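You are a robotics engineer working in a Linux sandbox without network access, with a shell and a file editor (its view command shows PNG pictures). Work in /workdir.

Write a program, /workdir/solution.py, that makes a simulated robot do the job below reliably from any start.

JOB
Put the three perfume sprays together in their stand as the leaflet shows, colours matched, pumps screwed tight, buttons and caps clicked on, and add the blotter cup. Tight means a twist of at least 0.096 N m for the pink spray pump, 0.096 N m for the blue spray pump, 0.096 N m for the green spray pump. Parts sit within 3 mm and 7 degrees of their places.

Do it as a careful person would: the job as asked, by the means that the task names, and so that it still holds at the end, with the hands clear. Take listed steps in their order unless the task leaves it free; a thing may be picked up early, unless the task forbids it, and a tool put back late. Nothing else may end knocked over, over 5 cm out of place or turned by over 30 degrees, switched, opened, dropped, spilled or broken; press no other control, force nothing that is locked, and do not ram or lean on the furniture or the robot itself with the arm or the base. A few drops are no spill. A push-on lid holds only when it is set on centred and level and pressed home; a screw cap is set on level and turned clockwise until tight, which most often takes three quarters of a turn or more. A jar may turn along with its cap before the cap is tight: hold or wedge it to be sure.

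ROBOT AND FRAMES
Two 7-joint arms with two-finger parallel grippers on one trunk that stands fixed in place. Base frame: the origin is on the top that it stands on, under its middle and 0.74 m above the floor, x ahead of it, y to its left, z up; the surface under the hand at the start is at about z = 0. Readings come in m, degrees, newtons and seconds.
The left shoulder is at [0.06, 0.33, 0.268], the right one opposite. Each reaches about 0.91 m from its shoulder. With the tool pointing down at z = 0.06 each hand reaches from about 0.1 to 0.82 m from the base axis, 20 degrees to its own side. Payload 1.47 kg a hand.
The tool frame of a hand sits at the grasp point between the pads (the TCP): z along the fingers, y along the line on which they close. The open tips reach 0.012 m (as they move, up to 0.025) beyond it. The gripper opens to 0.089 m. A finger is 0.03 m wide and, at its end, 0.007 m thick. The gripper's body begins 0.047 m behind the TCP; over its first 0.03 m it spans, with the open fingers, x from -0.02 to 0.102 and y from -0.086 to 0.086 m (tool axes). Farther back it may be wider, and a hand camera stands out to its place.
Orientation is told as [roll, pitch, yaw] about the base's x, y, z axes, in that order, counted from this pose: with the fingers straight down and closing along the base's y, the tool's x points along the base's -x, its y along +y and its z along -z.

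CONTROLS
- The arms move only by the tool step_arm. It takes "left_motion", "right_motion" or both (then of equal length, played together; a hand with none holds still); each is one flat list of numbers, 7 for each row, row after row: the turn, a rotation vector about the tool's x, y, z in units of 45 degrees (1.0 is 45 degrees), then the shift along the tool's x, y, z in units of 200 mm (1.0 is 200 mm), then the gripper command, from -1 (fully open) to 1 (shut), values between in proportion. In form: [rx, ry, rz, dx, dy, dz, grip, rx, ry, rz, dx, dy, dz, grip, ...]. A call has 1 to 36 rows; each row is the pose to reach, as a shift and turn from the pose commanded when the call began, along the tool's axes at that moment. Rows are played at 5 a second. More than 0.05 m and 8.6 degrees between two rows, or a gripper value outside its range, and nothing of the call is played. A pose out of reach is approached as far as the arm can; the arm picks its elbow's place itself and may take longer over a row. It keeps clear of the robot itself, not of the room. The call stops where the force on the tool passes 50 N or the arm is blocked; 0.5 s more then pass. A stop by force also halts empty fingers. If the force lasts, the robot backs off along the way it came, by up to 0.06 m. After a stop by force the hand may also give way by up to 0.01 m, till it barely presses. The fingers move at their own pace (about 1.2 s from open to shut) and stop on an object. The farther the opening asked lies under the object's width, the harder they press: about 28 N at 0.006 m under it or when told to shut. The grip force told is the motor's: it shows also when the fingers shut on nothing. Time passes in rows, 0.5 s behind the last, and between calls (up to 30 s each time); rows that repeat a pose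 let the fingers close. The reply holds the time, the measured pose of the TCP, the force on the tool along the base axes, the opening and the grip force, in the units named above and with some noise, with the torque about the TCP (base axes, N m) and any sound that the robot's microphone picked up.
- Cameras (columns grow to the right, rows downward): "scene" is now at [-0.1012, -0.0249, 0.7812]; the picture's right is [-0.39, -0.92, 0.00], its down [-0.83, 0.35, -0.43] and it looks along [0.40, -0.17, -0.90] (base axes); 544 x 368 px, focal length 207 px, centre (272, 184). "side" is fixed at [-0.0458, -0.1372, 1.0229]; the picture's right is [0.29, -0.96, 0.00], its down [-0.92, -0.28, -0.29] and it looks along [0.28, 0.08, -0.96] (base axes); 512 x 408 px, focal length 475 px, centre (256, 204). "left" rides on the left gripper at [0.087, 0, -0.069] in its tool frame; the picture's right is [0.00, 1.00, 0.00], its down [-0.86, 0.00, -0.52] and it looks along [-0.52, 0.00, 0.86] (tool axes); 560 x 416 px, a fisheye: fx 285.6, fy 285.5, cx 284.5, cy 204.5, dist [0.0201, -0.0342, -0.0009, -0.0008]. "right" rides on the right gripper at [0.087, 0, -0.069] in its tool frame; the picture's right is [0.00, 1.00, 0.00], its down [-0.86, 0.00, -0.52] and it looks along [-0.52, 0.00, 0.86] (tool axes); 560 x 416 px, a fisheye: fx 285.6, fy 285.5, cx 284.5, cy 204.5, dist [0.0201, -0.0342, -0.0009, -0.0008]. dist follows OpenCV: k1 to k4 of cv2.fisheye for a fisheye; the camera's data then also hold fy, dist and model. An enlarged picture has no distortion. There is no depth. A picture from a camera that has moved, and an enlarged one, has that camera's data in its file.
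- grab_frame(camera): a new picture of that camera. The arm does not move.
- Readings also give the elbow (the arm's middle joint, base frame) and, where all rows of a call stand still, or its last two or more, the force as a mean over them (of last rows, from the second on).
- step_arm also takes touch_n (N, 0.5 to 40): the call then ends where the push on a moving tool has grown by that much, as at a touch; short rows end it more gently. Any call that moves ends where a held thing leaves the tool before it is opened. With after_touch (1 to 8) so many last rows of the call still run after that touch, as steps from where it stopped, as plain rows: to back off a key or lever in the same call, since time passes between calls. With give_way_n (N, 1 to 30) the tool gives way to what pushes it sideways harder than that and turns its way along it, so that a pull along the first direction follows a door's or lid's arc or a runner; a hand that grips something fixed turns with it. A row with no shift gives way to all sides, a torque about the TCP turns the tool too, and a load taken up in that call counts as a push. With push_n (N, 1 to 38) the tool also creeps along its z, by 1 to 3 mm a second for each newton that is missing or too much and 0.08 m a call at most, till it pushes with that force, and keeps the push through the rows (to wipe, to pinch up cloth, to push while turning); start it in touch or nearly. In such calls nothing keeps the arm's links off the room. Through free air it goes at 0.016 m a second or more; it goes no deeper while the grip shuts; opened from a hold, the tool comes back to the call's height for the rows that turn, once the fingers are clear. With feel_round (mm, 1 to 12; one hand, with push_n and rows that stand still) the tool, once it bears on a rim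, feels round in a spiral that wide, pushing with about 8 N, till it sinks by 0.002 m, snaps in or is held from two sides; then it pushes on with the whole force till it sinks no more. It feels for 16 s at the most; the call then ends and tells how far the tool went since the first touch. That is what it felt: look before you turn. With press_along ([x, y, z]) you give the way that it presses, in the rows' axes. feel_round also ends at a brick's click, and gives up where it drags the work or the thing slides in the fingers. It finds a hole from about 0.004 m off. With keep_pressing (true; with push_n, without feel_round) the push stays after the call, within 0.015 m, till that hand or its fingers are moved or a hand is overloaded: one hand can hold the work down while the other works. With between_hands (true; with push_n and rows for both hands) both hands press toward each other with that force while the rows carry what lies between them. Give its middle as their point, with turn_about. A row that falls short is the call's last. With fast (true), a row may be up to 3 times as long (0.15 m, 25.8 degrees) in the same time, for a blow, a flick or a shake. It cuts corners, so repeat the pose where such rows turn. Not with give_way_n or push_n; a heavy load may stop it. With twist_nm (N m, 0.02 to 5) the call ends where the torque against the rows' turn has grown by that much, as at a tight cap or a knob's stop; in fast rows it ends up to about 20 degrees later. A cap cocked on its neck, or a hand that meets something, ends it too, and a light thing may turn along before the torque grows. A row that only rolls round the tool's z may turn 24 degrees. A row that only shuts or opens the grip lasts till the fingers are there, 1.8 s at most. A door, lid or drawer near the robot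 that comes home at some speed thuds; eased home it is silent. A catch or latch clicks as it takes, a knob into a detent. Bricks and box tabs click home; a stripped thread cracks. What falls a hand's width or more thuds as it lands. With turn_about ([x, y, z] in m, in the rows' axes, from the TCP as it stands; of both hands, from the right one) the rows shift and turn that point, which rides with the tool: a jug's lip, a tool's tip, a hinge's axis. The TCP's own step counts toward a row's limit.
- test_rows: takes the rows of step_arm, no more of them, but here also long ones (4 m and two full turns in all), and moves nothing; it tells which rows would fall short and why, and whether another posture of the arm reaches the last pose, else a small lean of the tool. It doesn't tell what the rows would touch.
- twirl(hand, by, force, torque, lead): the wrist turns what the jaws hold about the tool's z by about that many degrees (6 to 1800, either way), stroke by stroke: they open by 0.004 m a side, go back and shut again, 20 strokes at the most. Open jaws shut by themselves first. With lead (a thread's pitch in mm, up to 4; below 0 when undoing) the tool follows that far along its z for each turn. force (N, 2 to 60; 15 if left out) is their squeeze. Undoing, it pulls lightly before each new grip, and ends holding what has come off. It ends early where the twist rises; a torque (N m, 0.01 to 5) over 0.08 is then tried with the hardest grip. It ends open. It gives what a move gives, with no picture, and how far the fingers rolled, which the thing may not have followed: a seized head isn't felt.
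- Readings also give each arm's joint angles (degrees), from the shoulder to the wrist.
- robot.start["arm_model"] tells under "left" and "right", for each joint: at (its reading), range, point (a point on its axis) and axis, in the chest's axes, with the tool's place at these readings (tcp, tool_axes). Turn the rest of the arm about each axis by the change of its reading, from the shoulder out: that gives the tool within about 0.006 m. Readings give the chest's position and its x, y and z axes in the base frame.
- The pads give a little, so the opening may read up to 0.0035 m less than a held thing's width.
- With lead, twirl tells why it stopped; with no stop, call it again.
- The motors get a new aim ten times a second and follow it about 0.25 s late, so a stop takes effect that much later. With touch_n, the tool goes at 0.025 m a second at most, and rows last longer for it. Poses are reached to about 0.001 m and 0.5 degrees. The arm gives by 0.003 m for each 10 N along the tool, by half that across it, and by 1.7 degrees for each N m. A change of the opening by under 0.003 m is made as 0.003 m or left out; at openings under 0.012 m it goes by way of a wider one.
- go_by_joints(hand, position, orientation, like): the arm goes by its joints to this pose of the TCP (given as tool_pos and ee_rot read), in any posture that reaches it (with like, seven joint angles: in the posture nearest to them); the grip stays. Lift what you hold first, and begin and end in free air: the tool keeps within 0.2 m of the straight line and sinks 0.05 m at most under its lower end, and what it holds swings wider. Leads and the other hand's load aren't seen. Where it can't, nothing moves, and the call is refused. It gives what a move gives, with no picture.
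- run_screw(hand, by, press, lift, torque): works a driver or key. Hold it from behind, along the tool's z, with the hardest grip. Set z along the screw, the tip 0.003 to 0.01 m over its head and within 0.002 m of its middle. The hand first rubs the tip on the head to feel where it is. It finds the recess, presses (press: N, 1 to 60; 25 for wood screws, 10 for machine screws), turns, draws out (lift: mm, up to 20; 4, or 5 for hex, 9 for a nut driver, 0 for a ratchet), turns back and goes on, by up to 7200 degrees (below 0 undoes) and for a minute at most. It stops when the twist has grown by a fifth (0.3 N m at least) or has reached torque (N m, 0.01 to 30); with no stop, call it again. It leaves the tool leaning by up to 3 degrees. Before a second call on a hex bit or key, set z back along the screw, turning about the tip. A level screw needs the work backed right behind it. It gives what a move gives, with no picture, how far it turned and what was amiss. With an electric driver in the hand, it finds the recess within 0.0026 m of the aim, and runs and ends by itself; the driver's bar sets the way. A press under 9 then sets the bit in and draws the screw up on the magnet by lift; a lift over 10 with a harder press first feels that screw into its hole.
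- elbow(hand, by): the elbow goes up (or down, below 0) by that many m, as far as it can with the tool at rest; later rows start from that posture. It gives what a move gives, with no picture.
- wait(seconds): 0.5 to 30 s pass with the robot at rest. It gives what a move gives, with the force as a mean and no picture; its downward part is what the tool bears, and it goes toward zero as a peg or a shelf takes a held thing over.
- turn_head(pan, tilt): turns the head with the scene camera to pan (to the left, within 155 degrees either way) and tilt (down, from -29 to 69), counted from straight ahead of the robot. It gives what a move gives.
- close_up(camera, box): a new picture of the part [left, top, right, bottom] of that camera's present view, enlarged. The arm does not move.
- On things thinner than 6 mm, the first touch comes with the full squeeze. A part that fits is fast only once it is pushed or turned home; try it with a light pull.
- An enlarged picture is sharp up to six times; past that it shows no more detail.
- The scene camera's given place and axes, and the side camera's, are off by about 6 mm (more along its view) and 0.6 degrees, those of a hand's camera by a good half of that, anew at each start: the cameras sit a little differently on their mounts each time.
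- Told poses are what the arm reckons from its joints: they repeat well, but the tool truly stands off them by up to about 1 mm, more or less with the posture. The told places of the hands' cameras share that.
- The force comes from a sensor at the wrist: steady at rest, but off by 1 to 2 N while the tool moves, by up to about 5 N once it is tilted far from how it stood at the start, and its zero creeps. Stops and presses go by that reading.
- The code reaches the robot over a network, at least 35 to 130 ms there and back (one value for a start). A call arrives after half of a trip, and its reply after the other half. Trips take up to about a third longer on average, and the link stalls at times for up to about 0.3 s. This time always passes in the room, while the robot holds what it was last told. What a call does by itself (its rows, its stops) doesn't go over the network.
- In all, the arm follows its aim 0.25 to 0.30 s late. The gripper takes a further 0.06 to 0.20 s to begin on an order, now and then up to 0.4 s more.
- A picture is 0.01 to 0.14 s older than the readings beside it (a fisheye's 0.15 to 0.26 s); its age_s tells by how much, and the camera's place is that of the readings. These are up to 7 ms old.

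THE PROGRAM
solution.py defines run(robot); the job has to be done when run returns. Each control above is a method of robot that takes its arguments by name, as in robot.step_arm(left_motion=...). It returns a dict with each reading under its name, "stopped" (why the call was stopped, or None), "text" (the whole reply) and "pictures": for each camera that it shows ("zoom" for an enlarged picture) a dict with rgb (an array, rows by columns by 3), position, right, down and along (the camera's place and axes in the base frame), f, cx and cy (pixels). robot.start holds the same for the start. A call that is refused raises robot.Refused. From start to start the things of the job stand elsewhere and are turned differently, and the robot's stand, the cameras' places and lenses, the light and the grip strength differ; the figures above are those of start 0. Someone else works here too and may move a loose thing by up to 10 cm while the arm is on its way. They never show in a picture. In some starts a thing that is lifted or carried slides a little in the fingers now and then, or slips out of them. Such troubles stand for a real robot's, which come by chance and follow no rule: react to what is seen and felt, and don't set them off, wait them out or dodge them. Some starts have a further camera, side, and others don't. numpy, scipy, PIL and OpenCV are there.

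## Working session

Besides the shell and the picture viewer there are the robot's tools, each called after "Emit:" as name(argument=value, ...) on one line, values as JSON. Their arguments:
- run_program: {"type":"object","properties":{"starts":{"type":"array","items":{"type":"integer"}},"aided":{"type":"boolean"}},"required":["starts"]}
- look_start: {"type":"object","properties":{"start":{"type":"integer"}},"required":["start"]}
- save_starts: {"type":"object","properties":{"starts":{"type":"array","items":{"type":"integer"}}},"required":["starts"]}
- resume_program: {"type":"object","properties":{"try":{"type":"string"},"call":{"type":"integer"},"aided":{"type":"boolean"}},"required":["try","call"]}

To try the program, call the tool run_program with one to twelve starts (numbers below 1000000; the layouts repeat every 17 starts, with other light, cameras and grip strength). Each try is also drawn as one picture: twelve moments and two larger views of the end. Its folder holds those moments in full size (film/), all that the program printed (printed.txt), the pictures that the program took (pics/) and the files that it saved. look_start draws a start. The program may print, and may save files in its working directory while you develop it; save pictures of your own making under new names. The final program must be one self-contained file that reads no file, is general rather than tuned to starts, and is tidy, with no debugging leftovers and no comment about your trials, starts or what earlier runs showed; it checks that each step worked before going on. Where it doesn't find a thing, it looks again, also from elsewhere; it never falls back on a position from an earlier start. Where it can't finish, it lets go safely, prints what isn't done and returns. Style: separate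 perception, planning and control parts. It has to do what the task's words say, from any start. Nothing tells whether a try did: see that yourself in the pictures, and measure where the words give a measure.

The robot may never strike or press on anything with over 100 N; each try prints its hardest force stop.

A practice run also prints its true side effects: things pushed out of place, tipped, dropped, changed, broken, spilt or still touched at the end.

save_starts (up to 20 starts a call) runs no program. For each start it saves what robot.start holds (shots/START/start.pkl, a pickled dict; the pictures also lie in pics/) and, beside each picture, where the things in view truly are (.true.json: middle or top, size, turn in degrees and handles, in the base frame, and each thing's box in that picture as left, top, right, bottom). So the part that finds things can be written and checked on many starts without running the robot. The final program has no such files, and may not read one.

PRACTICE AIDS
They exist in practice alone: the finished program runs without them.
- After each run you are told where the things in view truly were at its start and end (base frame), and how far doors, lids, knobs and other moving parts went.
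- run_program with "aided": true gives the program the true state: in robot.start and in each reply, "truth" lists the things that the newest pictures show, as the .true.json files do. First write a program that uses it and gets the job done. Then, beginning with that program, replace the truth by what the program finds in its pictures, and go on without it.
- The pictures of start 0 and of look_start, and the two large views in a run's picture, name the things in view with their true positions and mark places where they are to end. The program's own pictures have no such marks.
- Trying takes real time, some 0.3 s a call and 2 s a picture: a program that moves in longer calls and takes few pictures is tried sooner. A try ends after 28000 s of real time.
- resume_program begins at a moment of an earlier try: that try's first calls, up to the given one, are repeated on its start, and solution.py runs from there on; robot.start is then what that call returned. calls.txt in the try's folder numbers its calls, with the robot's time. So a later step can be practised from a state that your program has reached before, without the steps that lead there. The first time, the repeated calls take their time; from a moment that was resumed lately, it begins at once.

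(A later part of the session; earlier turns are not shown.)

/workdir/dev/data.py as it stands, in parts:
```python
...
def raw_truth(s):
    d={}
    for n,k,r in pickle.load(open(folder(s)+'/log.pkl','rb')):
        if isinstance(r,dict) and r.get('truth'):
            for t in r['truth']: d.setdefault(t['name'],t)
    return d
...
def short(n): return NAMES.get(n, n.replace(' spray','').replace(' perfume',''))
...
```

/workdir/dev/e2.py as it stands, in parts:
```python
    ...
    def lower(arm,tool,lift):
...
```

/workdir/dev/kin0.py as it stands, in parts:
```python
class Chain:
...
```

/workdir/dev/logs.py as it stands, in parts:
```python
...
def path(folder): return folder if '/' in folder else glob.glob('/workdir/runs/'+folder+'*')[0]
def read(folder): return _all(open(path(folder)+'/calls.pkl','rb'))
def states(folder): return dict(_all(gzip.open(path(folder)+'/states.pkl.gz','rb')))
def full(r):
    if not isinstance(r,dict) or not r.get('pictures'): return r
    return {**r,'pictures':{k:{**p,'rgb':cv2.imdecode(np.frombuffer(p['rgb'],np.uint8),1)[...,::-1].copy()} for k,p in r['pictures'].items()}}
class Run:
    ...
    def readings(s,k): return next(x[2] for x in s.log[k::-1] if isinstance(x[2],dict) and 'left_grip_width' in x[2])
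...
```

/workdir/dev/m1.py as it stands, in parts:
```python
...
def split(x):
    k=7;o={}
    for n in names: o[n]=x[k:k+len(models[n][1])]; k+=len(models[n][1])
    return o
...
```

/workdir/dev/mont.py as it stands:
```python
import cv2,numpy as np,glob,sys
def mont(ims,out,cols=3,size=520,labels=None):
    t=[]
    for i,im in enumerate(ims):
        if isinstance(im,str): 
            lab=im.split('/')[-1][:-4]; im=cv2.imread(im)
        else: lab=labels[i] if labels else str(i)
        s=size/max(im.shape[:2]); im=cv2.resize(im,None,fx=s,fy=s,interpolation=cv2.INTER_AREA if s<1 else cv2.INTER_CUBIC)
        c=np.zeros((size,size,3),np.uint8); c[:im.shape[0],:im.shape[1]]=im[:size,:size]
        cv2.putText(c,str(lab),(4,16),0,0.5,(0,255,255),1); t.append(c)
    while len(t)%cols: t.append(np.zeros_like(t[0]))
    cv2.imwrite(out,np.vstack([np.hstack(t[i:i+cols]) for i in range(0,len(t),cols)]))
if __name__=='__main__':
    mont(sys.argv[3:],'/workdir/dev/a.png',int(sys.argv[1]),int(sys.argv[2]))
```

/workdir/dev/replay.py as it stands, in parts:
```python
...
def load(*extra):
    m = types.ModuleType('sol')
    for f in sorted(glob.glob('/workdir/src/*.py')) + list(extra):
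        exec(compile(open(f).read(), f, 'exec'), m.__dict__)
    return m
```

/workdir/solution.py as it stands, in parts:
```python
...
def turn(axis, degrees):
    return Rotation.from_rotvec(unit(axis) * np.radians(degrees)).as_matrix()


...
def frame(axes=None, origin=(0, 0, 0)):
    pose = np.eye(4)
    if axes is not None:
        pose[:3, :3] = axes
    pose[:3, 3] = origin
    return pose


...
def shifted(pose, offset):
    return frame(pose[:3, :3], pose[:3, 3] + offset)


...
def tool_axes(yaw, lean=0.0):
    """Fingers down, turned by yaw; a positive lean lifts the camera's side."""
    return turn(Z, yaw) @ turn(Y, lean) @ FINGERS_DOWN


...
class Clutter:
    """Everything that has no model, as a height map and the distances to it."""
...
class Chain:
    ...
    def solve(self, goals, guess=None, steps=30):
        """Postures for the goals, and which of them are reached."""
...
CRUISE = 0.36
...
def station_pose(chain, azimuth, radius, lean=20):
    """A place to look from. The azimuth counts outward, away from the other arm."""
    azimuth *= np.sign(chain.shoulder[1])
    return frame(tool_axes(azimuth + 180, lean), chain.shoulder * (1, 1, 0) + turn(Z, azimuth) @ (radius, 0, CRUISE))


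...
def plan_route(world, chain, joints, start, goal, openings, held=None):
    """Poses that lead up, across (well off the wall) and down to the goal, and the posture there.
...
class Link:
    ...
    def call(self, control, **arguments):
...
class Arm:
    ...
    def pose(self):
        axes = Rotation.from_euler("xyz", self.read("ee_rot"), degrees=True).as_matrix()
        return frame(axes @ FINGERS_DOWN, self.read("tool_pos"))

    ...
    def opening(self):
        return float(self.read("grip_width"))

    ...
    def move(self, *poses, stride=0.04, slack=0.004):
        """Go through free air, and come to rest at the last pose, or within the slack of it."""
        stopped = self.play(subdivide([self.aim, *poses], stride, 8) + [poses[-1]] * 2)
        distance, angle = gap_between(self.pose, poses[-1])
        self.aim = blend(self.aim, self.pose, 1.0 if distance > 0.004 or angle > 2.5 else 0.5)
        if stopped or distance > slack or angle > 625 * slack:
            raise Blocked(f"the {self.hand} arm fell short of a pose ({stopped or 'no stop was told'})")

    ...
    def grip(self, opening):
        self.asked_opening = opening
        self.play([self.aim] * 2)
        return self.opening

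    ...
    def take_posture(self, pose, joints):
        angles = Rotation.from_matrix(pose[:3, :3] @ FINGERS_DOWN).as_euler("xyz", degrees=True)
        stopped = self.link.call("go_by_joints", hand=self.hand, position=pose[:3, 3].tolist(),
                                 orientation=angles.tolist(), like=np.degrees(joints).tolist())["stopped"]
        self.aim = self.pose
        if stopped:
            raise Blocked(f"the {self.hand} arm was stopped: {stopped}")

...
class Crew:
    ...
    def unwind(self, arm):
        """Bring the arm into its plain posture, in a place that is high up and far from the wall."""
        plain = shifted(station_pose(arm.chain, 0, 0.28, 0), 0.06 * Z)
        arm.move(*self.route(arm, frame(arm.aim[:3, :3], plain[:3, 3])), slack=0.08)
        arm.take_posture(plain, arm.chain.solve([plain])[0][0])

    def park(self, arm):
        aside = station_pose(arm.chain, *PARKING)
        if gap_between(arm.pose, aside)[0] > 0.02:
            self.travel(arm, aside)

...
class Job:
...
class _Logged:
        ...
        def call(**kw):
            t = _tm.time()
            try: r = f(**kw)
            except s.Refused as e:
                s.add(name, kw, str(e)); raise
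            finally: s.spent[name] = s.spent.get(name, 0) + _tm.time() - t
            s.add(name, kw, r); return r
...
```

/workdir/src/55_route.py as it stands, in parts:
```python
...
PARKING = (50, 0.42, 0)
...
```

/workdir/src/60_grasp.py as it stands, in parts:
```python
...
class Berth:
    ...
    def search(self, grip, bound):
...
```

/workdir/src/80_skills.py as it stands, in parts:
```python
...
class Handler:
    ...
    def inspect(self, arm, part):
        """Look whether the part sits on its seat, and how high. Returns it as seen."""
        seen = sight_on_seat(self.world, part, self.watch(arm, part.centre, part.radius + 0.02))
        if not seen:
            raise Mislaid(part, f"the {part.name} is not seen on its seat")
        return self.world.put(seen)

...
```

View /workdir/dev/a.png

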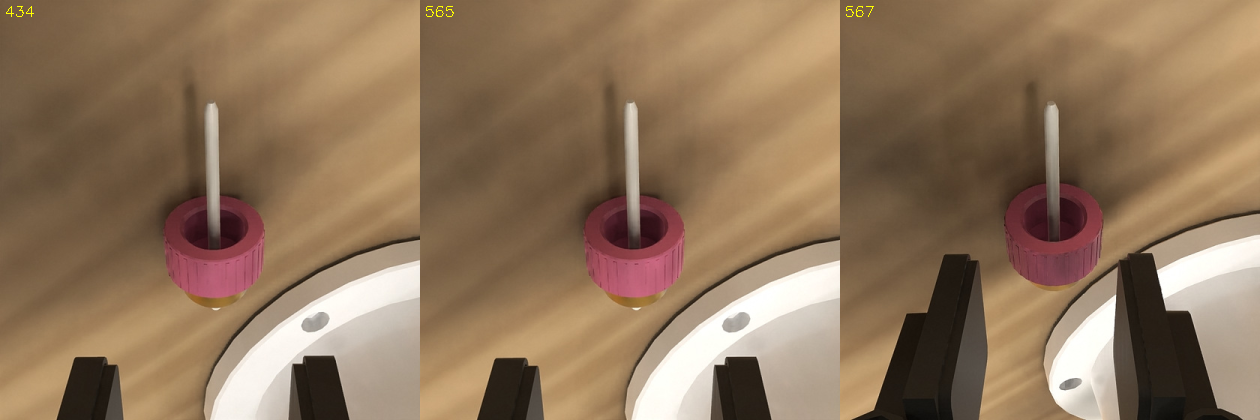

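```bash
cd /workdir && export PYTHONPATH=dev:$PYTHONPATH; python3 - <<'E'
from logs import *
import pickle,glob
L=read('038_start24')
for k in (435,568):
    n,kw,r=L[k]; print(k,n,r['text'][:500]); print(np.array(kw['left_motion']).reshape(-1,7)[-1])
for f in glob.glob('runs/*/reach.pkl'):
    o=pickle.load(open(f,'rb')); print(f,len(o))
    for r,az,hd,tilt,cam,ok,j,body,link,yes,t in o:
        if r<=.125 and (ok or yes): print(r,az,hd,tilt,cam,ok,j.round(),round(body,3),round(link,3),yes,t[-130:])
E
sed -n 1,127p src/25_models.py
```

```text
435 step_arm t: 545.0
left_tool_pos: [0.176, -0.3186, 0.0555]
left_ee_rot: [15.5, -14.7, 143.2]
left_ft_force: [0.4, 0.3, 0.9]
left_wrist_torque: [-0.01, 0.01, 0.03]
left_grip_width: 0.03
left_grasp_force: 0.1
left_joint angles: [59.4, 52.4, 21.4, 72.9, 5.0, 59.1, 35.7]
left_elbow: [0.1769, 0.0951, 0.4082]
left hand out of reach, approached as far as the arm can: row 8 (row 8: the arm would meet the robot's body; short by 0.004 m and 0.0 degrees)
right_tool_pos: [0.3309, -0.6517, 0.3607]
right_ee_rot: [0.1, 
[-0.0022382   0.00464215 -0.00748697 -0.00068104  0.00435341  0.19750065
  0.32134831]
568 step_arm t: 798.7
left_tool_pos: [0.1759, -0.3186, 0.0549]
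left_ee_rot: [15.4, -14.4, 143.2]
left_ft_force: [0.2, -0.2, 1.2]
left_wrist_torque: [0.05, -0.05, -0.02]
left_grip_width: 0.03
left_grasp_force: 0.1
left_joint angles: [59.6, 52.3, 21.3, 73.2, 4.9, 58.7, 35.8]
left_elbow: [0.176, 0.095, 0.4081]
left hand out of reach, approached as far as the arm can: row 1 (row 1: the arm would meet the robot's body; short by 0.004 m and 0.0 degrees)
right_tool_pos: [0.3299, -0.6519, 0.3587]
right_ee_rot: [0.0,
[ 2.17290351e-04 -2.24955514e-04  8.10938629e-04 -3.30602750e-04
  6.06017178e-04  1.00256695e-01  3.21348315e-01]
runs/035_start22/reach.pkl 84


# ----------------------------------------------------------------------------
# Models of the kit and of the robot (metres)
# ----------------------------------------------------------------------------

COLOURS = ("pink", "blue", "green")
HANDS = ("left", "right")

WORK_AREA = ((-0.08, -0.75), (0.72, 0.85))
TALLEST = 0.29

STAND_TOP = 0.028
POCKET_FLOOR = 0.012
POCKETS = (-0.093, -0.031, 0.031)
CUP_POCKET = 0.093
BOTTLE_SHOULDER, BOTTLE_TOP = 0.052, 0.061
COLLAR_TOP, CROWN_TOP, STEM_TOP, TUBE_END = 0.0124, 0.0206, 0.0286, -0.0343
COLLAR_HOME = 0.0523
THREAD_PITCH = 0.002
BORES = {"button": 0.0021, "cap": 0.009}
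FULL_OPENING = 0.089


def both_ways(half):
    return -half, half


def solids_of(kind, colour=None, sunk=0.0):
    """A thing's solids, its main one first, less what is sunk in a pocket. Its z runs up as it is assembled."""
    if kind == "bottle":
        return [Box(both_ways(0.0179), both_ways(0.0119), (sunk, BOTTLE_SHOULDER), colour, 0.0015),
                Cylinder(0.0069, (BOTTLE_SHOULDER, BOTTLE_TOP), colour, 0.0005)]
    if kind == "pump":
        return [Cylinder(0.0121, (0, COLLAR_TOP), colour, 0.0006),
                Cylinder(0.0084, (COLLAR_TOP, CROWN_TOP), "gold", 0.0012),
                Cylinder(0.0019, (CROWN_TOP, STEM_TOP), "white", 0.0008),
                Cylinder(0.0015, (TUBE_END, 0.002), "white", 0.0007)]
    if kind == "button":
        return [Cylinder(0.0065, (0, 0.013), colour, 0.0007)]
    if kind == "cap":
        return [Cylinder(0.012, (0, 0.027), colour, 0.0007)]
    if kind == "cup":
        return [Cylinder(0.0168, (sunk, 0.052), "gold", 0.0005), Cylinder(0.0135, (0.052, 0.083))]
    if kind == "stand":
        x, y = both_ways(0.125), both_ways(0.036)
        return [Box(x, y, (STAND_TOP - 1e-5, STAND_TOP), "white"), Box(x, y, (0, STAND_TOP - 0.002))]
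    x, top = both_ways(0.085), both_ways(0.022)
    return [Box(x, top, (0.042, 0.05), "walnut"), Box(x, both_ways(0.03), (0, 0.008), "walnut"),
            Box((0.075, 0.085), top, (0.008, 0.042), "walnut"),
            Box((-0.085, -0.075), top, (0.008, 0.042), "walnut")]


class Thing:
    def __init__(self, kind, colour=None, pose=None, solids=None):
        self.kind, self.colour = kind, colour
        self.name = f"{colour} {kind}" if colour else kind
        self.solids = solids or solids_of(kind, colour)
        self.pose = pose
        self.vertices = np.vstack([solid.vertices for solid in self.solids])
        self.middle = (self.vertices.min(axis=0) + self.vertices.max(axis=0)) / 2
        self.radius = np.linalg.norm(self.vertices - self.middle, axis=1).max()

    def at(self, pose):
        twin = copy.copy(self)
        twin.pose = pose
        return twin

    @property
    def centre(self):
        return transform(self.pose, self.middle)

    @property
    def axis(self):
        return self.pose[:3, 2]

    @property
    def bottom(self):
        return transform(self.pose, self.vertices)[:, 2].min()

    def distance(self, points):
        local = transform(inverse(self.pose), points)
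        return np.min([solid.distance(local) for solid in self.solids], axis=0)


def kit_parts():
    """The loose parts, in the leaflet's order."""
    return [Thing(kind, colour) for kind in ("bottle", "pump", "button", "cap") for colour in COLOURS] + [Thing("cup")]


def fingertip(opening):
    """How far the fingers reach past the TCP: they ride on a swinging link."""
    return np.sqrt(0.055 ** 2 - (opening / 2 - 0.009) ** 2) - 0.03004


def finger_solids(opening):
    """Per side: plate with pad, rib, and the links behind them, in the tool frame."""
    face, tip = opening / 2, fingertip(opening)
    pieces = [(0.0155, 0.0, 0.007, 0.040, 0.0005), (0.008, 0.007, 0.014, 0.040, 0.0115),
              (0.016, 0.002, 0.020, 0.060, 0.038), (0.010, 0.015, 0.034, 0.075, 0.047),
              (0.010, 0.015, 0.044, 0.105, 0.062)]
    return [Box(both_ways(x), sorted((side * (face + inner), side * (face + outer))), (tip - back, tip - front))
            for x, inner, outer, back, front in pieces for side in (-1, 1)]


GRIPPER_BODY = [
    Box(both_ways(0.024), both_ways(0.053), (-0.085, -0.047)),
    Box(both_ways(0.033), both_ways(0.052), (-0.120, -0.085)),
    Box(both_ways(0.038), both_ways(0.047), (-0.155, -0.120)),
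    Box(both_ways(0.038), (-0.055, 0.038), (-0.190, -0.155)),
    Box((-0.057, -0.030), both_ways(0.019), (-0.127, -0.080)),
    Box((0.073, 0.111), both_ways(0.016), (-0.104, -0.064)),
    Box((0.035, 0.085), both_ways(0.008), (-0.130, -0.088)),
]


def robot_fixtures(shoulders):
    """The camera mast and the arms' bases."""
    mast = [Cylinder(0.05, (0, 0.045)), Box((-0.09, 0.066), both_ways(0.028), (0.045, 0.093)),
            Box((-0.09, 0.025), both_ways(0.028), (0.093, 0.5))]
    base = [Cylinder(0.066, (0, 0.16)), Cylinder(0.085, (0.16, 0.33))]
    return [Thing("mast", pose=frame(), solids=mast)] + [
        Thing("base", pose=frame(origin=shoulder * (1, 1, 0)), solids=base) for shoulder in shoulders]


def gripper_at(tool, opening):
    return Thing("gripper", pose=tool, solids=finger_solids(opening) + GRIPPER_BODY)
```

```bash
cd /workdir && export PYTHONPATH=dev:$PYTHONPATH; cat dev/spy.py | head -90; cat dev/hook.py; cat dev/e15.py; grep -c VETO runs/038*/dev.txt; python3 - <<'E'
from logs import *
print(list(states('038_start24')))
import glob,json
from data import short
rows=[]
for f in glob.glob('shots/*/pics/000_scene.true.json')+glob.glob('shots/*/*scene*.true.json'):
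    t=json.load(open(f)); t=t if isinstance(t,list) else t.get('things') or t.get('truth')
    for x in t:
        n=short(x['name']); p=x.get('middle') or x.get('top')
        if n.split()[-1] in('bottle','pump','button','cap','cup'):
            rows.append((round(min(np.hypot(p[0]-.06,abs(p[1])-.33),9),3),f.split('/')[1],n,p))
for r in sorted(rows)[:14]: print(r)
print(len(rows))
E
```

```text
# ---- dev spying (truth comparisons in aided runs) ----
_Arm_feel,_Arm_push=Arm.feel,Arm.push
_N={'marble perfume stand':'stand','pump holder':'holder','blotter cup':'cup'}
def _truth():
    for n,k,r in _L.log[::-1][:3]:
        if isinstance(r,dict) and r.get('truth'): return {_N.get(t['name'],t['name'].replace(' spray','').replace(' perfume','')):t for t in r['truth']}
    return {}
def _mm(v): return str((np.asarray(v)*1000).round(1).tolist()).replace(' ','')
def _lev(arm):
    y=unit(arm.pose[:3,1]*(1,1,0)); return np.column_stack([np.cross(y,-Z),y,Z])
def _wrap(cls,name,after=None,before=None):
    f=getattr(cls,name)
    def g(s,*a,**k):
        if before: before(s,*a,**k)
        r=f(s,*a,**k)
        if after: after(r,s,*a,**k)
        return r
    setattr(cls,name,g)
def _desc(h): return f"c{h.cost:.1f} tilt{angle_between(h.tool[:3,2],-Z):.0f} cam{heading(h.tool[:3,0]):.0f} o{h.opening*1000:.0f} e{len(h.empty)} l{len(h.loaded)}"
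def _tr(r,s,p):
    if not r: return
    g=r.grip; c=transform(inverse(g.pose),p.solids[0].centre)
    print('PLAN',p.name,r.hand,f"{r.cost:.1f} lean{g.lean} w{g.width*1000:.0f} u{c[0]*1000:.0f} v{(fingertip(g.width)-c[2])*1000:.0f} to{r.goal.pose[:3,3].round(3)} |",_desc(r.pick),'|',_desc(r.place),'t',_L.log[-1][2].get('t'))
_wrap(Planner,'transfer',_tr)
_ft=fit_thing
def fit_thing(*a,**k):
    global _F
    r=_ft(*a,**k); _F=(globals().get('_F',[])+[r])[-3:]; return r
def _me(r,s,arm,thing,views):
    t=_truth().get(thing.name)
    print('  meas',thing.name,f'a{_F[-2].agreement:.2f}/{_F[-2].samples}',t and _mm((r.centre-t['centre'])@_lev(arm)))
_wrap(Handler,'measure',_me)
def _ch0(s,arm,*a,**k):
    global _B0
    _B0=s.crew.held[arm.hand]
def _ch(r,s,arm,*a,**k):
    h=s.crew.held[arm.hand]; t=_truth().get(h.name); L=_lev(arm); b=h.at(arm.pose@h.pose); o=h.at(arm.pose@_B0.pose)
    ch=gap_between(b.pose,o.pose)
    print('  hold',f'w{arm.opening*1000:.1f}',f'CHANGED {_mm((b.centre-o.centre)@L)} {ch[1]:.1f}' if ch[0]>1e-5 else '',t and f"truth-belief {_mm((t['centre']-b.centre)@L)} tilt {t.get('tilt',0)} vs {angle_between(b.axis,Z):.0f}")
_wrap(Handler,'check_hold',_ch,_ch0)
def _st(r,arm,tool):
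    job=_J[0]; T=_truth(); h=job.crew.held.get(arm.hand)
    if not h: return
    t=T.get(h.name); sup=T.get(support_of(h))
    if t and sup and h.at(tool@h.pose).axis[2]>.9 and job.world['stand'].distance(tool[:3,3]*(1,1,0))<.01:
        c=np.array(sup['centre'])
        if sup is T.get('stand'):
            x=turn(Z,sup['yaw'])[:,0]; c=c+x*np.sign(x@job.world['stand'].pose[:3,0])*job.world.pockets.get(h.colour,CUP_POCKET)
        print('  AIM error',_mm(((t['centre']+tool[:3,3]-arm.pose[:3,3]-c)@_lev(arm))[:2]))
_wrap(Arm,'settle',None,lambda arm,tool:_st(None,arm,tool))
_J=[]
_wrap(Job,'__init__',lambda r,s,robot:_J.insert(0,s))
def _fe(r,s,pose,n,stride=None):
    if r or stride: print('  feel',r,'short by',_mm((s.pose[:3,3]-pose[:3,3])@_lev(s)),'F',(s.force@_lev(s)).round(1))
_wrap(Arm,'feel',_fe)
_wrap(Arm,'push',lambda r,s,n,fl,*a: print('  push',n,round(r,1),'over floor',_mm(s.pose[2,3]-fl),*[x[7:] for x in s.link.sounds]))
_wrap(Arm,'twirl',lambda r,s,*a: print('  twirl',r,_L.log[-1][2]['text'].splitlines()[0][:150]))
def _in(r,s,arm,p):
    t=_truth().get(p.name); print('  insp',p.name,' '.join(f'{f.agreement:.2f}' for f in _F),_mm(seat_offset(s.world,r)-Z*SEATS[p.kind].home),t and f"err {_mm(r.centre-t['centre'])}")
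_wrap(Handler,'inspect',_in)
_wrap(Crew,"first_out_of_reach",lambda r,s,arm,h: r and print("  VETO",[x is r for x in h],_L.log[-1][2]["text"].split("(")[-1][:70]))
_wrap(Planner,'visit',lambda r,s,p: r and print('VISIT',p.name,r.hand,_desc(r.hold)))
_wrap(Crew,'unwind',None,lambda s,arm: print('  UNWIND',arm.hand,_L.log[-1][2]['text'].splitlines()[0][:120]))
def _fa(r,s,m):
    t=[t for n,k,x in _L.log[-60:] if isinstance(x,dict) for t in x.get('truth') or [] if t['name'].replace(' spray','').replace(' perfume','').replace('blotter ','')==m.name]
    print('REFOUND',m.name,r.centre.round(3),r.axis.round(2),t and (t[-1]['centre'],t[-1].get('tilt')))
_wrap(Job,'find_again',_fa)


# ---- dev logging ----
import pickle as _pk, time as _tm, traceback as _tb
def _light(r):
    if not isinstance(r, dict) or not r.get("pictures"): return r
    enc = lambda rgb: cv2.imencode(".jpg", np.asarray(rgb)[..., ::-1], [cv2.IMWRITE_JPEG_QUALITY, 93, cv2.IMWRITE_JPEG_SAMPLING_FACTOR, cv2.IMWRITE_JPEG_SAMPLING_FACTOR_444])[1].tobytes()
    return {**r, "pictures": {k: {**p, "rgb": enc(p["rgb"])} for k, p in r["pictures"].items()}}
class _Logged:
    def __init__(s, robot):
        s._r = robot; s.start = robot.start; s.Refused = robot.Refused; s.log = []; s.spent = {}; s.f = open("calls.pkl", "wb")
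        s.add("start", {}, robot.start)
    def add(s, name, kw, r):
        _pk.dump((name, kw, _light(r)), s.f); s.f.flush()
        s.log.append((name, kw, {k: v for k, v in r.items() if k != "pictures"} if isinstance(r, dict) else r))
    def __getattr__(s, name):
        f = getattr(s._r, name)
        def call(**kw):
            t = _tm.time()
            try: r = f(**kw)
            except s.Refused as e:
                s.add(name, kw, str(e)); raise
            finally: s.spent[name] = s.spent.get(name, 0) + _tm.time() - t
            s.add(name, kw, r); return r
        return call
def _state(job):
    w = job.world; pack = lambda d: {k: (p.kind, p.colour, p.pose) for k, p in d.items()}
    return dict(things=pack(w.things), last=pack(w.last_seen), held=pack(job.crew.held), pockets=w.pockets, back=w.back, heights=w.clutter.heights.astype(np.float16),
                arms={h: (a.mount, np.median(a.told_mounts, axis=0), a.table_tone, a.aim, a.asked_opening) for h, a in job.crew.arms.items()},
                done=set(job.done), busy=job.planner.busy_hand, set_downs=dict(job.planner.set_downs))
def _restore(job, s):
    w = job.world; unpack = lambda d: {k: Thing(*v) for k, v in d.items()}
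    w.things, w.last_seen, w.pockets, w.back, w.clutter = unpack(s["things"]), unpack(s["last"]), s["pockets"], s["back"], Clutter(s["heights"].astype(float))
    job.crew.held.update(unpack(s["held"])); job.done = set(s["done"]); job.planner.busy_hand = s["busy"]; job.planner.set_downs.update(s["set_downs"])
    for h, a in job.crew.arms.items():
        a.mount, told, a.table_tone, a.aim, a.asked_opening = s["arms"][h]; a.told_mounts = [told] * 9
_advance = Job.advance
def _ckpt(job):
    import gzip
    with gzip.open("states.pkl.gz", "ab") as f: _pk.dump((len(_L.log) - 1, _state(job)), f)
def _adv(job, model):
    _ckpt(job); return _advance(job, model)
Job.advance = _adv
_run = run
def run(robot):
    global _L, print
    _L = _Logged(robot); t = _tm.time()
    import builtins, resource
    print = lambda *a: builtins.print(f"[{len(_L.log)-1}]", *a, file=_out, flush=True)
    _out = open("dev.txt", "w")
    try:
        if "_RESUME" in globals():
            start, state = _RESUME; now = _L.start; _L.start = start
            job = Job(_L); job.crew.link.readings = now if "left_tool_pos" in now else _L.wait(seconds=0.5); _restore(job, state); job.take_stock = lambda: None
            globals().get("experiment", Job.do)(job)
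        else: _run(_L)
    except Exception: print("CRASH", *_tb.format_exc().splitlines()[-7:])
    finally:
        print("real s", round(_tm.time() - t), "cpu", round(_tm.process_time()), "MB", resource.getrusage(0).ru_maxrss // 1000, {k: round(v) for k, v in _L.spent.items()}); _out.close()

def experiment(job):
    try: job.do()
    except Trouble as t: print('Stopped',t)
    finally: job.leave(); print('done',sorted(job.done))
runs/038_start21/dev.txt:4
runs/038_start22/dev.txt:13
runs/038_start24/dev.txt:3
runs/038_start25/dev.txt:0
[221, 251, 276, 301, 306, 436, 441, 569]Traceback (most recent call last):
  File "<stdin>", line 11, in <module>
TypeError: 'NoneType' object is not subscriptable
```

```bash
cd /workdir; export PYTHONPATH=dev:$PYTHONPATH; grep VETO runs/038_start2[12]/dev.txt | cut -c1-120; python3 - <<'E'
import glob,json,numpy as np
from data import short
rows=[]
for f in glob.glob('shots/*/pics/000_scene.true.json')+glob.glob('shots/*/*scene*.true.json'):
    t=json.load(open(f)); t=t if isinstance(t,list) else t.get('things') or t.get('truth')
    for x in t:
        n=short(x['name']); p=x.get('centre')
        if p and n.split()[-1] in('bottle','pump','button','cap','cup'):
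            rows.append((round(float(np.hypot(p[0]-.06,abs(p[1])-.33)),3),f.split('/')[1],n,p))
for r in sorted(rows)[:16]: print(r)
print(len(rows))
E
```

```text
runs/038_start21/dev.txt:[381]   VETO [True, False] row 22: the arm is stretched; short by 0.084 m and 7.0 degrees; anot
runs/038_start21/dev.txt:[456]   VETO [True, False] row 24: the arm would meet the other arm; short by 0.027 m and 3.0 d
runs/038_start21/dev.txt:[457]   VETO [True, False] row 22: the arm is stretched; short by 0.019 m and 2.0 degrees; anot
runs/038_start21/dev.txt:[459]   VETO [False, True] row 31: the arm is stretched; short by 0.01 m and 2.0 degrees; anoth
runs/038_start22/dev.txt:[470]   VETO [True, False] row 23: the arm would meet the other arm; short by 0.014 m and 8.0 d
runs/038_start22/dev.txt:[471]   VETO [True, False] row 20: the arm would meet the other arm; short by 0.019 m and 5.0 d
runs/038_start22/dev.txt:[472]   VETO [True, False] row 25: the arm would meet the other arm; short by 0.011 m and 7.0 d
runs/038_start22/dev.txt:[473]   VETO [True, False] row 22: the arm would meet the other arm; short by 0.016 m and 8.0 d
runs/038_start22/dev.txt:[474]   VETO [True, False] row 27: the arm would meet the other arm; short by 0.011 m and 5.0 d
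runs/038_start22/dev.txt:[475]   VETO [True, False] row 16: the arm would meet the other arm; short by 0.007 m and 2.0 d
runs/038_start22/dev.txt:[476]   VETO [True, False] row 14: the arm would meet the other arm; short by 0.014 m and 2.0 d
runs/038_start22/dev.txt:[477]   VETO [True, False] row 22: the arm would meet the other arm; short by 0.016 m and 5.0 d
runs/038_start22/dev.txt:[478]   VETO [True, False] row 19: the arm would meet the other arm; short by 0.008 m and 2.0 d
runs/038_start22/dev.txt:[479]   VETO [True, False] row 22: the arm would meet the other arm; short by 0.004 m and 2.0 d
runs/038_start22/dev.txt:[480]   VETO [True, False] row 29: the arm would meet the other arm; short by 0.01 m and 6.0 de
runs/038_start22/dev.txt:[707]   VETO [True, False] row 25: the arm would meet the other arm; short by 0.129 m and 0.0 d
runs/038_start22/dev.txt:[708]   VETO [True, False] row 29: the arm would meet the other arm; short by 0.131 m and 0.0 d
(0.112, '7', 'pink pump', [0.172, -0.331, 0.012])
(0.12, '11', 'blue button', [0.125, -0.229, 0.007])
(0.121, '0', 'blue cap', [0.153, 0.252, 0.014])
(0.125, '12', 'pink button', [0.181, -0.299, 0.007])
(0.125, '46', 'pink button', [0.181, -0.299, 0.007])
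(0.125, '5', 'pink button', [0.14, -0.234, 0.007])
(0.125, '63', 'pink button', [0.181, -0.299, 0.007])
(0.125, '80', 'pink button', [0.181, -0.299, 0.007])
(0.125, '97', 'pink button', [0.181, -0.299, 0.007])
(0.126, '4', 'green pump', [0.177, -0.283, 0.012])
(0.127, '43', 'cup', [0.186, -0.343, 0.042])
(0.127, '60', 'cup', [0.186, -0.343, 0.042])
(0.127, '9', 'cup', [0.186, -0.343, 0.042])
(0.129, '12', 'green bottle', [0.171, 0.264, 0.031])
(0.129, '46', 'green bottle', [0.171, 0.264, 0.031])
(0.129, '63', 'green bottle', [0.171, 0.264, 0.031])
351
```

```bash
cd /workdir && export PYTHONPATH=dev:$PYTHONPATH; ls shots | tr '\n' ' '; python3 - <<'E'
import glob,json,numpy as np
from data import short,raw_truth
P={}
for f in glob.glob('shots/*/pics/*.true.json'):
    t=json.load(open(f)); t=t if isinstance(t,list) else t.get('things') or t.get('truth')
    for x in t:
        n=short(x['name']); p=x.get('centre')
        if p and n.split()[-1] in('bottle','pump','button','cap','cup','stand'): P.setdefault(int(f.split('/')[1]),{})[n]=p
for s in sorted(P):
    if s<17: print(s,[(n,round(float(np.hypot(p[0]-.06,abs(p[1])-.33)),3),'LR'[p[1]<0]) for n,p in P[s].items() if np.hypot(p[0]-.06,abs(p[1])-.33)<.18])
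    else: print(s,'vs',s%17,'max diff',max(np.linalg.norm(np.subtract(p,P[s%17][n])) for n,p in P[s].items() if n in P[s%17]).round(3))
import inspect; print(inspect.getsource(raw_truth))
for s in range(17,34):
    try:
        T={short(x['name']):x['centre'] for x in (raw_truth(s).values() if isinstance(raw_truth(s),dict) else raw_truth(s)) if x.get('centre')}
        print(s,[(n,round(float(np.linalg.norm(np.subtract(p,P[s%17][n]))),3)) for n,p in T.items() if n in P[s%17] and np.linalg.norm(np.subtract(p,P[s%17][n]))>.003])
    except Exception as e: print(s,repr(e))
E
```

```text
0 1 10 11 12 13 14 15 16 2 3 4 42 43 46 5 50 59 6 60 63 67 7 8 80 9 97 0 [('cup', 0.148, 'R'), ('blue cap', 0.121, 'L'), ('green pump', 0.132, 'R')]
1 [('cup', 0.141, 'R'), ('pink pump', 0.177, 'R'), ('blue button', 0.131, 'R')]
2 []
3 [('green button', 0.157, 'L')]
4 [('blue button', 0.163, 'R'), ('green pump', 0.126, 'R')]
5 [('pink button', 0.125, 'R'), ('blue cap', 0.178, 'L')]
6 [('cup', 0.161, 'R'), ('pink cap', 0.133, 'L'), ('green pump', 0.177, 'R')]
7 [('pink pump', 0.112, 'R')]
8 [('blue button', 0.131, 'L')]
9 [('cup', 0.127, 'R')]
10 [('pink bottle', 0.155, 'L'), ('cup', 0.16, 'R')]
11 [('blue pump', 0.139, 'R'), ('blue button', 0.12, 'R')]
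12 [('green bottle', 0.129, 'L'), ('pink button', 0.125, 'R')]
13 [('pink pump', 0.135, 'R')]
14 [('pink cap', 0.164, 'L')]
15 [('pink bottle', 0.15, 'L'), ('blue button', 0.171, 'L')]
16 [('pink bottle', 0.178, 'L'), ('pink button', 0.165, 'R'), ('blue cap', 0.152, 'L')]
42 vs 8 max diff 0.0
43 vs 9 max diff 0.0
46 vs 12 max diff 0.0
50 vs 16 max diff 0.0
59 vs 8 max diff 0.0
60 vs 9 max diff 0.0
63 vs 12 max diff 0.0
67 vs 16 max diff 0.0
80 vs 12 max diff 0.0
97 vs 12 max diff 0.0
def raw_truth(s):
    d={}
    for n,k,r in pickle.load(open(folder(s)+'/log.pkl','rb')):
        if isinstance(r,dict) and r.get('truth'):
            for t in r['truth']: d.setdefault(t['name'],t)
    return d

17 []
18 []
19 []
20 []
21 []
22 []
23 []
24 []
25 []
26 []
27 []
28 []
29 []
30 []
31 []
32 []
33 []
```

```bash
cd /workdir && export PYTHONPATH=dev:$PYTHONPATH
cat > dev/e16.py <<'E'

def run(robot):
    import pickle,re
    job=Job(robot); c=job.crew; W=c.world; W.clutter=Clutter(np.zeros_like(W.clutter.heights)); out=[]
    for arm in c.arms.values(): arm.move(shifted(arm.pose, (CRUISE - arm.pose[2, 3]) * Z))
    for A,O in ((c.arms['left'],c.arms['right']),(c.arms['right'],c.arms['left'])):
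        s=np.sign(O.chain.shoulder[1])
        c.park(A); c.unwind(O); c.park(O); c.unwind(A); A.grip(0.0)
        for pk in (None,0,50,90,125):
            if pk is not None:
                p=station_pose(O.chain,pk,0.3,0); p[2,3]=0.42
                try: O.take_posture(p,O.chain.solve([p])[0][0])
                except Trouble as t: print('park',pk,t); continue
            print(A.hand,pk,np.degrees(O.joints).round())
            for az,yaw,tilt,op in itertools.product((0,45,90),(0,90,180,270),(0,25),(0.0,0.04)):
                if op and pk is not None: continue
                d=turn(Z,-s*az)@X
                ax=turn(np.cross(Z,d),tilt)@tool_axes(-s*(az+yaw))
                rs=np.arange(0.27,0.069,-0.01)
                P=[frame(ax,O.chain.shoulder*(1,1,0)+r*d+0.03*Z) for r in rs]
                route=plan_route(W,A.chain,A.joints,A.aim,P[0],(0.03,))[0]
                route=[route[k] for k in np.unique(np.linspace(0, len(route) - 1, 14).round().astype(int))]
                A.asked_opening=op
                t=c.link.call("test_rows", **A.rows(route+P))['text']; A.asked_opening=0.0
                out.append((A.hand,pk,az,yaw,tilt,op,len(route),P,t,O.joints,A.joints))
            pickle.dump(out,open('self.pkl','wb'))
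E
python3 dev/build.py dev/e16.py; tail -3 solution.py; cat dev/build.py
```

```text
    except Exception: print("CRASH", *_tb.format_exc().splitlines()[-7:])
    finally:
        print("real s", round(_tm.time() - t), "cpu", round(_tm.process_time()), "MB", resource.getrusage(0).ru_maxrss // 1000, {k: round(v) for k, v in _L.spent.items()}); _out.close()
"""build.py [final] [extra.py ...]"""
import sys,glob
a=sys.argv[1:]; final='final' in a
fs=sorted(glob.glob('/workdir/src/*.py'))+[x for x in a if x!='final']+([] if final else ['/workdir/dev/hook.py'])
open('/workdir/solution.py','w').write(''.join(open(f).read() for f in fs))
```

Emit:
run_program(starts=[24])

```text
start 24: the program ran to its end; ended at 152 s after 321 calls; force stops 0; side effects: none; picture: runs/040_start24/film.png
truly, at the start (base frame, m): marble perfume stand middle [0.325, -0.095, 0.014], turned -90.0 degrees; pink perfume bottle middle [0.363, 0.089, 0.031], turned -7.0 degrees; blue perfume bottle middle [0.481, 0.133, 0.031], turned 143.0 degrees; green perfume bottle middle [0.408, -0.186, 0.031], turned 47.0 degrees; blotter cup middle [0.143, -0.128, 0.042], turned -88.0 degrees; pink spray pump middle [0.172, -0.331, 0.012], turned 147.0 degrees; pink spray button middle [0.368, 0.146, 0.007], turned -115.0 degrees; pink spray cap middle [0.175, -0.043, 0.014], turned -84.0 degrees; blue spray pump middle [0.245, -0.103, 0.012], turned -25.0 degrees; blue spray button middle [0.401, -0.132, 0.007], turned 96.0 degrees; blue spray cap middle [0.282, 0.194, 0.014], turned 175.0 degrees; green spray pump middle [0.396, -0.04, 0.012], turned -59.0 degrees; green spray button middle [0.313, 0.061, 0.007], turned -57.0 degrees; green spray cap middle [0.464,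 0.031, 0.014], turned -176.0 degrees; pump holder middle [0.32, -0.29, 0.025], turned -90.0 degrees; perfume spray leaflet middle [0.614, -0.128, 0.133], turned -90.0 degrees
truly, at the end (base frame, m): marble perfume stand middle [0.325, -0.095, 0.014], turned -90.0 degrees; pink perfume bottle middle [0.363, 0.089, 0.031], turned -7.0 degrees; blue perfume bottle middle [0.481, 0.133, 0.031], turned 143.0 degrees; green perfume bottle middle [0.408, -0.186, 0.031], turned 47.0 degrees; blotter cup middle [0.143, -0.128, 0.042], turned -88.0 degrees; pink spray pump middle [0.172, -0.331, 0.012], turned 147.0 degrees; pink spray button middle [0.368, 0.146, 0.007], turned -115.0 degrees; pink spray cap middle [0.175, -0.043, 0.014], turned -84.0 degrees; blue spray pump middle [0.245, -0.103, 0.012], turned -25.0 degrees; blue spray button middle [0.401, -0.132, 0.007], turned 96.0 degrees; blue spray cap middle [0.282, 0.194, 0.014], turned 175.0 degrees; green spray pump middle [0.396, -0.04, 0.012], turned -59.0 degrees; green spray button middle [0.313, 0.061, 0.007], turned -57.0 degrees; green spray cap middle [0.464, 0.031, 0.014], turned -176.0 degrees; pump holder middle [0.32, -0.29, 0.025], turned -90.0 degrees; orange eyeshadow pan middle [0.372, -0.484, 0.008], turned -90.0 degrees
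```

```bash
cd /workdir && export PYTHONPATH=dev:$PYTHONPATH; cat runs/040_start24/dev.txt; cat > dev/t27.py <<'E'
import pickle,re,sys
from logs import *
from replay import load
m=load(); L=read('040_start24'); st=full(L[0][2]); ch={h:m.Chain(st,h) for h in m.HANDS}
o=pickle.load(open('runs/040_start24/self.pkl','rb'))
tab={}
for hand,pk,az,yaw,tilt,op,n,P,t,oj,aj in o:
    mm=re.search(r'\(row (\d+): ([^;]*); short by ([\d.]+) m',t)
    if not mm: s='  all '
    else:
        k=int(mm[1])-1-n; why={'the arm is stretched':'s',"the arm would meet the robot's body":'B','the arm would meet the other arm':'A'}.get(mm[2],'?')
        if why=='?': print(mm[2])
        s=f' {why}rte ' if k<0 else f' {why}{270-10*k+float(mm[3])*1000:4.0f}'
    tab.setdefault((hand,pk,op,tilt),[]).append(s)
print('az 0: yaw 0 90 180 270 | az 45 | az 90 (yaw 0: camera toward base)')
for k,v in tab.items(): print(f'{str(k):28}',''.join(x+('|' if i%4==3 else '') for i,x in enumerate(v)))
E
python3 dev/t27.py
```

```text
[15] left None [-21. -13. -26. 107.  -5.  84.   5.]
[64] left 0 [ -0. -31.  -0. 113.   0.  98.  -0.]
[89] left 50 [-48. -31.  -1. 114.  -0.  97.   0.]
[114] left 90 [-91. -31.   0. 114.   0.  97.  -0.]
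[139] left 125 [-121.  -31.   -3.  114.   -2.   97.    2.]
[173] right None [-21. -13. -26. 107.  -5.  84.   5.]
[222] right 0 [ -0. -31.   0. 114.   0.  97.   0.]
[247] right 50 [-49. -31.  -1. 114.  -0.  97.   0.]
[272] right 90 [-91. -31.   0. 114.   0.  98.  -0.]
[297] right 125 [-121.  -31.   -3.  114.   -2.   97.    2.]
[321] real s 294 cpu 35 MB 236 {'step_arm': 29, 'test_rows': 216, 'go_by_joints': 14}
joint 1, 7 at its end (1 is at the shoulder)
joint 1, 7 at its end (1 is at the shoulder)
joint 1, 7 at its end (1 is at the shoulder)
joint 1, 7 at its end (1 is at the shoulder)
joint 1, 7 at its end (1 is at the shoulder)
joint 1, 7 at its end (1 is at the shoulder)
az 0: yaw 0 90 180 270 | az 45 | az 90 (yaw 0: camera toward base)
('left', None, 0.0, 0)        B 180 A 138 A 140 A 144| B 175 A 159 A 159 A 159| A 176 B 174 A 176 A 174|
('left', None, 0.04, 0)       B 180 A 138 A 140 A 144| B 175 A 159 A 159 A 159| A 176 B 174 A 176 A 174|
('left', None, 0.0, 25)       srte  srte  srte  srte | B 129 B 110 B  94 B 110| Brte  Brte  Brte  Brte |
('left', None, 0.04, 25)      srte  srte  srte  srte | B 129 B 110 B  94 B 110| Brte  Brte  Brte  Brte |
('left', 0, 0.0, 0)           Arte  Arte  Arte  B 135| B 175 A 131 A 127 A 131| A 178 B 179 A 178 A 179|
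('left', 0, 0.0, 25)          srte  srte  srte  srte | B 129 B 110 B  94 B 110| Brte  Brte  Brte  Brte |
('left', 50, 0.0, 0)          A 180 A 160 A 178 A 180| A 179 A 179 A 178 A 179| B 176 B 170 B 170 A 170|
('left', 50, 0.0, 25)         srte  srte  srte  srte | B 129 B 110 B  94 B 110| Brte  Brte  Brte  Brte |
('left', 90, 0.0, 0)          A 188 A 189 A 190 A 190| B 175 A 167 A 167 A 167| Brte  B 124 B 123 A 120|
('left', 90, 0.0, 25)         srte  srte  srte  srte | B 129 B 110 B  94 B 110| Brte  Brte  Brte  Brte |
('left', 125, 0.0, 0)         A 180 A 171 A 173 A 174| B 175 A 142 A 142 A 142| B 176 A 121 B 123 A 120|
('left', 125, 0.0, 25)        srte  srte  srte  srte | B 129 B 110 B  94 B 110| Brte  Brte  Brte  Brte |
('right', None, 0.0, 0)       B 183 A 140 A 130 A 146| B 176 A 161 A 161 A 161| A 174 A 170 ?rte  A 171|
('right', None, 0.04, 0)      B 183 A 140 A 130 A 146| B 176 A 161 A 161 A 161| A 174 A 170 ?rte  A 171|
('right', None, 0.0, 25)      srte  srte  srte  srte | B 130 B 110 B  94 B 110| Brte  Brte  Brte  Brte |
('right', None, 0.04, 25)     srte  srte  srte  srte | B 130 B 110 B  94 B 110| Brte  Brte  Brte  Brte |
('right', 0, 0.0, 0)          B 183 B 138 B 130 B 138| B 176 A 131 A 129 A 131| A 176 A 178 ?rte  A 178|
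('right', 0, 0.0, 25)         srte  srte  srte  srte | B 130 B 110 B  94 B 110| Brte  Brte  Brte  Brte |
('right', 50, 0.0, 0)         B 183 A 178 A 180 A 184| A 179 A 179 A 179 A 180| B 174 B 168 ?rte  A 168|
('right', 50, 0.0, 25)        srte  srte  srte  srte | B 130 B 110 B  94 B 110| Brte  Brte  Brte  Brte |
('right', 90, 0.0, 0)         A 189 A 190 A 190 A 193| B 176 A 166 A 166 A 166| B 174 A 121 ?rte  A 119|
('right', 90, 0.0, 25)        srte  srte  srte  srte | B 130 B 110 B  94 B 110| Brte  Brte  Brte  Brte |
('right', 125, 0.0, 0)        B 183 A 173 A 173 A 174| B 176 A 139 A 139 A 139| B 174 A 120 ?rte  A 119|
('right', 125, 0.0, 25)       srte  srte  srte  srte | B 130 B 110 B  94 B 110| Brte  Brte  Brte  Brte |
```

```bash
cd /workdir && export PYTHONPATH=dev:$PYTHONPATH; cat > dev/e16.py <<'E'

def run(robot):
    import pickle,re
    job=Job(robot); c=job.crew; W=c.world; W.clutter=Clutter(np.zeros_like(W.clutter.heights)); out=[]
    for arm in c.arms.values(): arm.move(shifted(arm.pose, (CRUISE - arm.pose[2, 3]) * Z))
    for A,O in ((c.arms['left'],c.arms['right']),(c.arms['right'],c.arms['left'])):
        s=np.sign(O.chain.shoulder[1])
        c.park(A); c.unwind(O); c.park(O); c.unwind(A); A.grip(0.0)
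        for pk,like,op in ((25,[25,-15,-75,107,-15,84,0],0.0),(25,None,0.04),(45,[45,-15,-95,107,-15,84,0],0.0))[:3 if s<0 else 1]:
            p=station_pose(O.chain,*PARKING); t0=c.link.readings['t']
            if like: O.take_posture(p,np.radians(like))
            print(A.hand,pk,np.degrees(O.joints).round(),c.link.readings['t']-t0,O.read('elbow'))
            A.grip(op)
            for az,yaw,tilt in itertools.product((0,30,60),(0,90,180,270),(0,15,30)):
                d=turn(Z,-s*az)@X
                ax=turn(np.cross(Z,d),tilt)@tool_axes(-s*(az+yaw))
                rs=np.arange(0.20,0.069,-0.01)
                P=[frame(ax,O.chain.shoulder*(1,1,0)+r*d+0.03*Z) for r in rs]
                route=plan_route(W,A.chain,A.joints,A.aim,P[0],(0.03,))[0]
                route=[route[k] for k in np.unique(np.linspace(0, len(route) - 1, 20).round().astype(int))]
                t=c.link.call("test_rows", **A.rows(route+P))['text']
                out.append((A.hand,pk,az,yaw,tilt,op,len(route),P,t,O.joints,A.joints))
            pickle.dump(out,open('self.pkl','wb'))
        t0=c.link.readings['t']; O.take_posture(p,O.chain.solve([p])[0][0]); print('back',np.degrees(O.joints).round(),c.link.readings['t']-t0)
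E
python3 dev/build.py dev/e16.py
cat > dev/t27.py <<'E'
import pickle,re,sys
from logs import *
from replay import load
m=load(); f=sys.argv[1]; L=read(f); st=full(L[0][2]); ch={h:m.Chain(st,h) for h in m.HANDS}
o=pickle.load(open(path(f)+'/self.pkl','rb'))
tab={}
for hand,pk,az,yaw,tilt,op,n,P,t,oj,aj in o:
    rows=re.search(r'short: row ([\d, ]+)',t); rows=[int(x)-1-n for x in re.findall(r'\d+',rows[1])] if rows else []
    mm=re.search(r'\(row (\d+): ([^;]*); short by ([\d.]+) m',t)
    if not mm: s='  all '
    else:
        k=int(mm[1])-1-n; why={'the arm is stretched':'s',"the arm would meet the robot's body":'B','the arm would meet the other arm':'A'}.get(mm[2],'?')
        ok=[j for j in range(len(P)) if j not in rows]
        s=(f' {why.lower()}{200-10*max(ok):4.0f}' if ok else f' {why}rte ') if k<0 or (ok and max(ok)>k) else f' {why}{200-10*k+float(mm[3])*1000:4.0f}'
    tab.setdefault((hand,pk,op,tilt),[]).append(s)
print('az 0: yaw 0 90 180 270 | az 30 | az 60 (yaw 0: camera toward base)')
for k,v in tab.items(): print(f'{str(k):28}',''.join(x+('|' if i%4==3 else '') for i,x in enumerate(v)))
E
```

```text
(no output)
```

Emit:
run_program(starts=[24], aided=true)

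```text
start 24: the program ran to its end; ended at 100 s after 175 calls; force stops 0; side effects: none; picture: runs/041_start24/film.png
truly, at the start (base frame, m): marble perfume stand middle [0.325, -0.095, 0.014], turned -90.0 degrees; pink perfume bottle middle [0.363, 0.089, 0.031], turned -7.0 degrees; blue perfume bottle middle [0.481, 0.133, 0.031], turned 143.0 degrees; green perfume bottle middle [0.408, -0.186, 0.031], turned 47.0 degrees; blotter cup middle [0.143, -0.128, 0.042], turned -88.0 degrees; pink spray pump middle [0.172, -0.331, 0.012], turned 147.0 degrees; pink spray button middle [0.368, 0.146, 0.007], turned -115.0 degrees; pink spray cap middle [0.175, -0.043, 0.014], turned -84.0 degrees; blue spray pump middle [0.245, -0.103, 0.012], turned -25.0 degrees; blue spray button middle [0.401, -0.132, 0.007], turned 96.0 degrees; blue spray cap middle [0.282, 0.194, 0.014], turned 175.0 degrees; green spray pump middle [0.396, -0.04, 0.012], turned -59.0 degrees; green spray button middle [0.313, 0.061, 0.007], turned -57.0 degrees; green spray cap middle [0.464, 0.031, 0.014], turned -176.0 degrees; pump holder middle [0.32, -0.29, 0.025], turned -90.0 degrees; perfume spray leaflet middle [0.614, -0.128, 0.133], turned -90.0 degrees
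truly, at the end (base frame, m): marble perfume stand middle [0.325, -0.095, 0.014], turned -90.0 degrees; pink perfume bottle middle [0.363, 0.089, 0.031], turned -7.0 degrees; blue perfume bottle middle [0.481, 0.133, 0.031], turned 143.0 degrees; green perfume bottle middle [0.408, -0.186, 0.031], turned 47.0 degrees; blotter cup middle [0.143, -0.128, 0.042], turned -88.0 degrees; pink spray pump middle [0.172, -0.331, 0.012], turned 147.0 degrees; pink spray button middle [0.368, 0.146, 0.007], turned -115.0 degrees; pink spray cap middle [0.175, -0.043, 0.014], turned -84.0 degrees; blue spray pump middle [0.245, -0.103, 0.012], turned -25.0 degrees; blue spray button middle [0.401, -0.132, 0.007], turned 96.0 degrees; blue spray cap middle [0.282, 0.194, 0.014], turned 175.0 degrees; green spray pump middle [0.396, -0.04, 0.012], turned -59.0 degrees; green spray button middle [0.313, 0.061, 0.007], turned -57.0 degrees; green spray cap middle [0.464, 0.031, 0.014], turned -176.0 degrees; stepped side middle [0.215, 0.67, 0.083], turned -90.0 degrees; stepped side middle [0.215, 0.625, 0.083], turned -90.0 degrees
```

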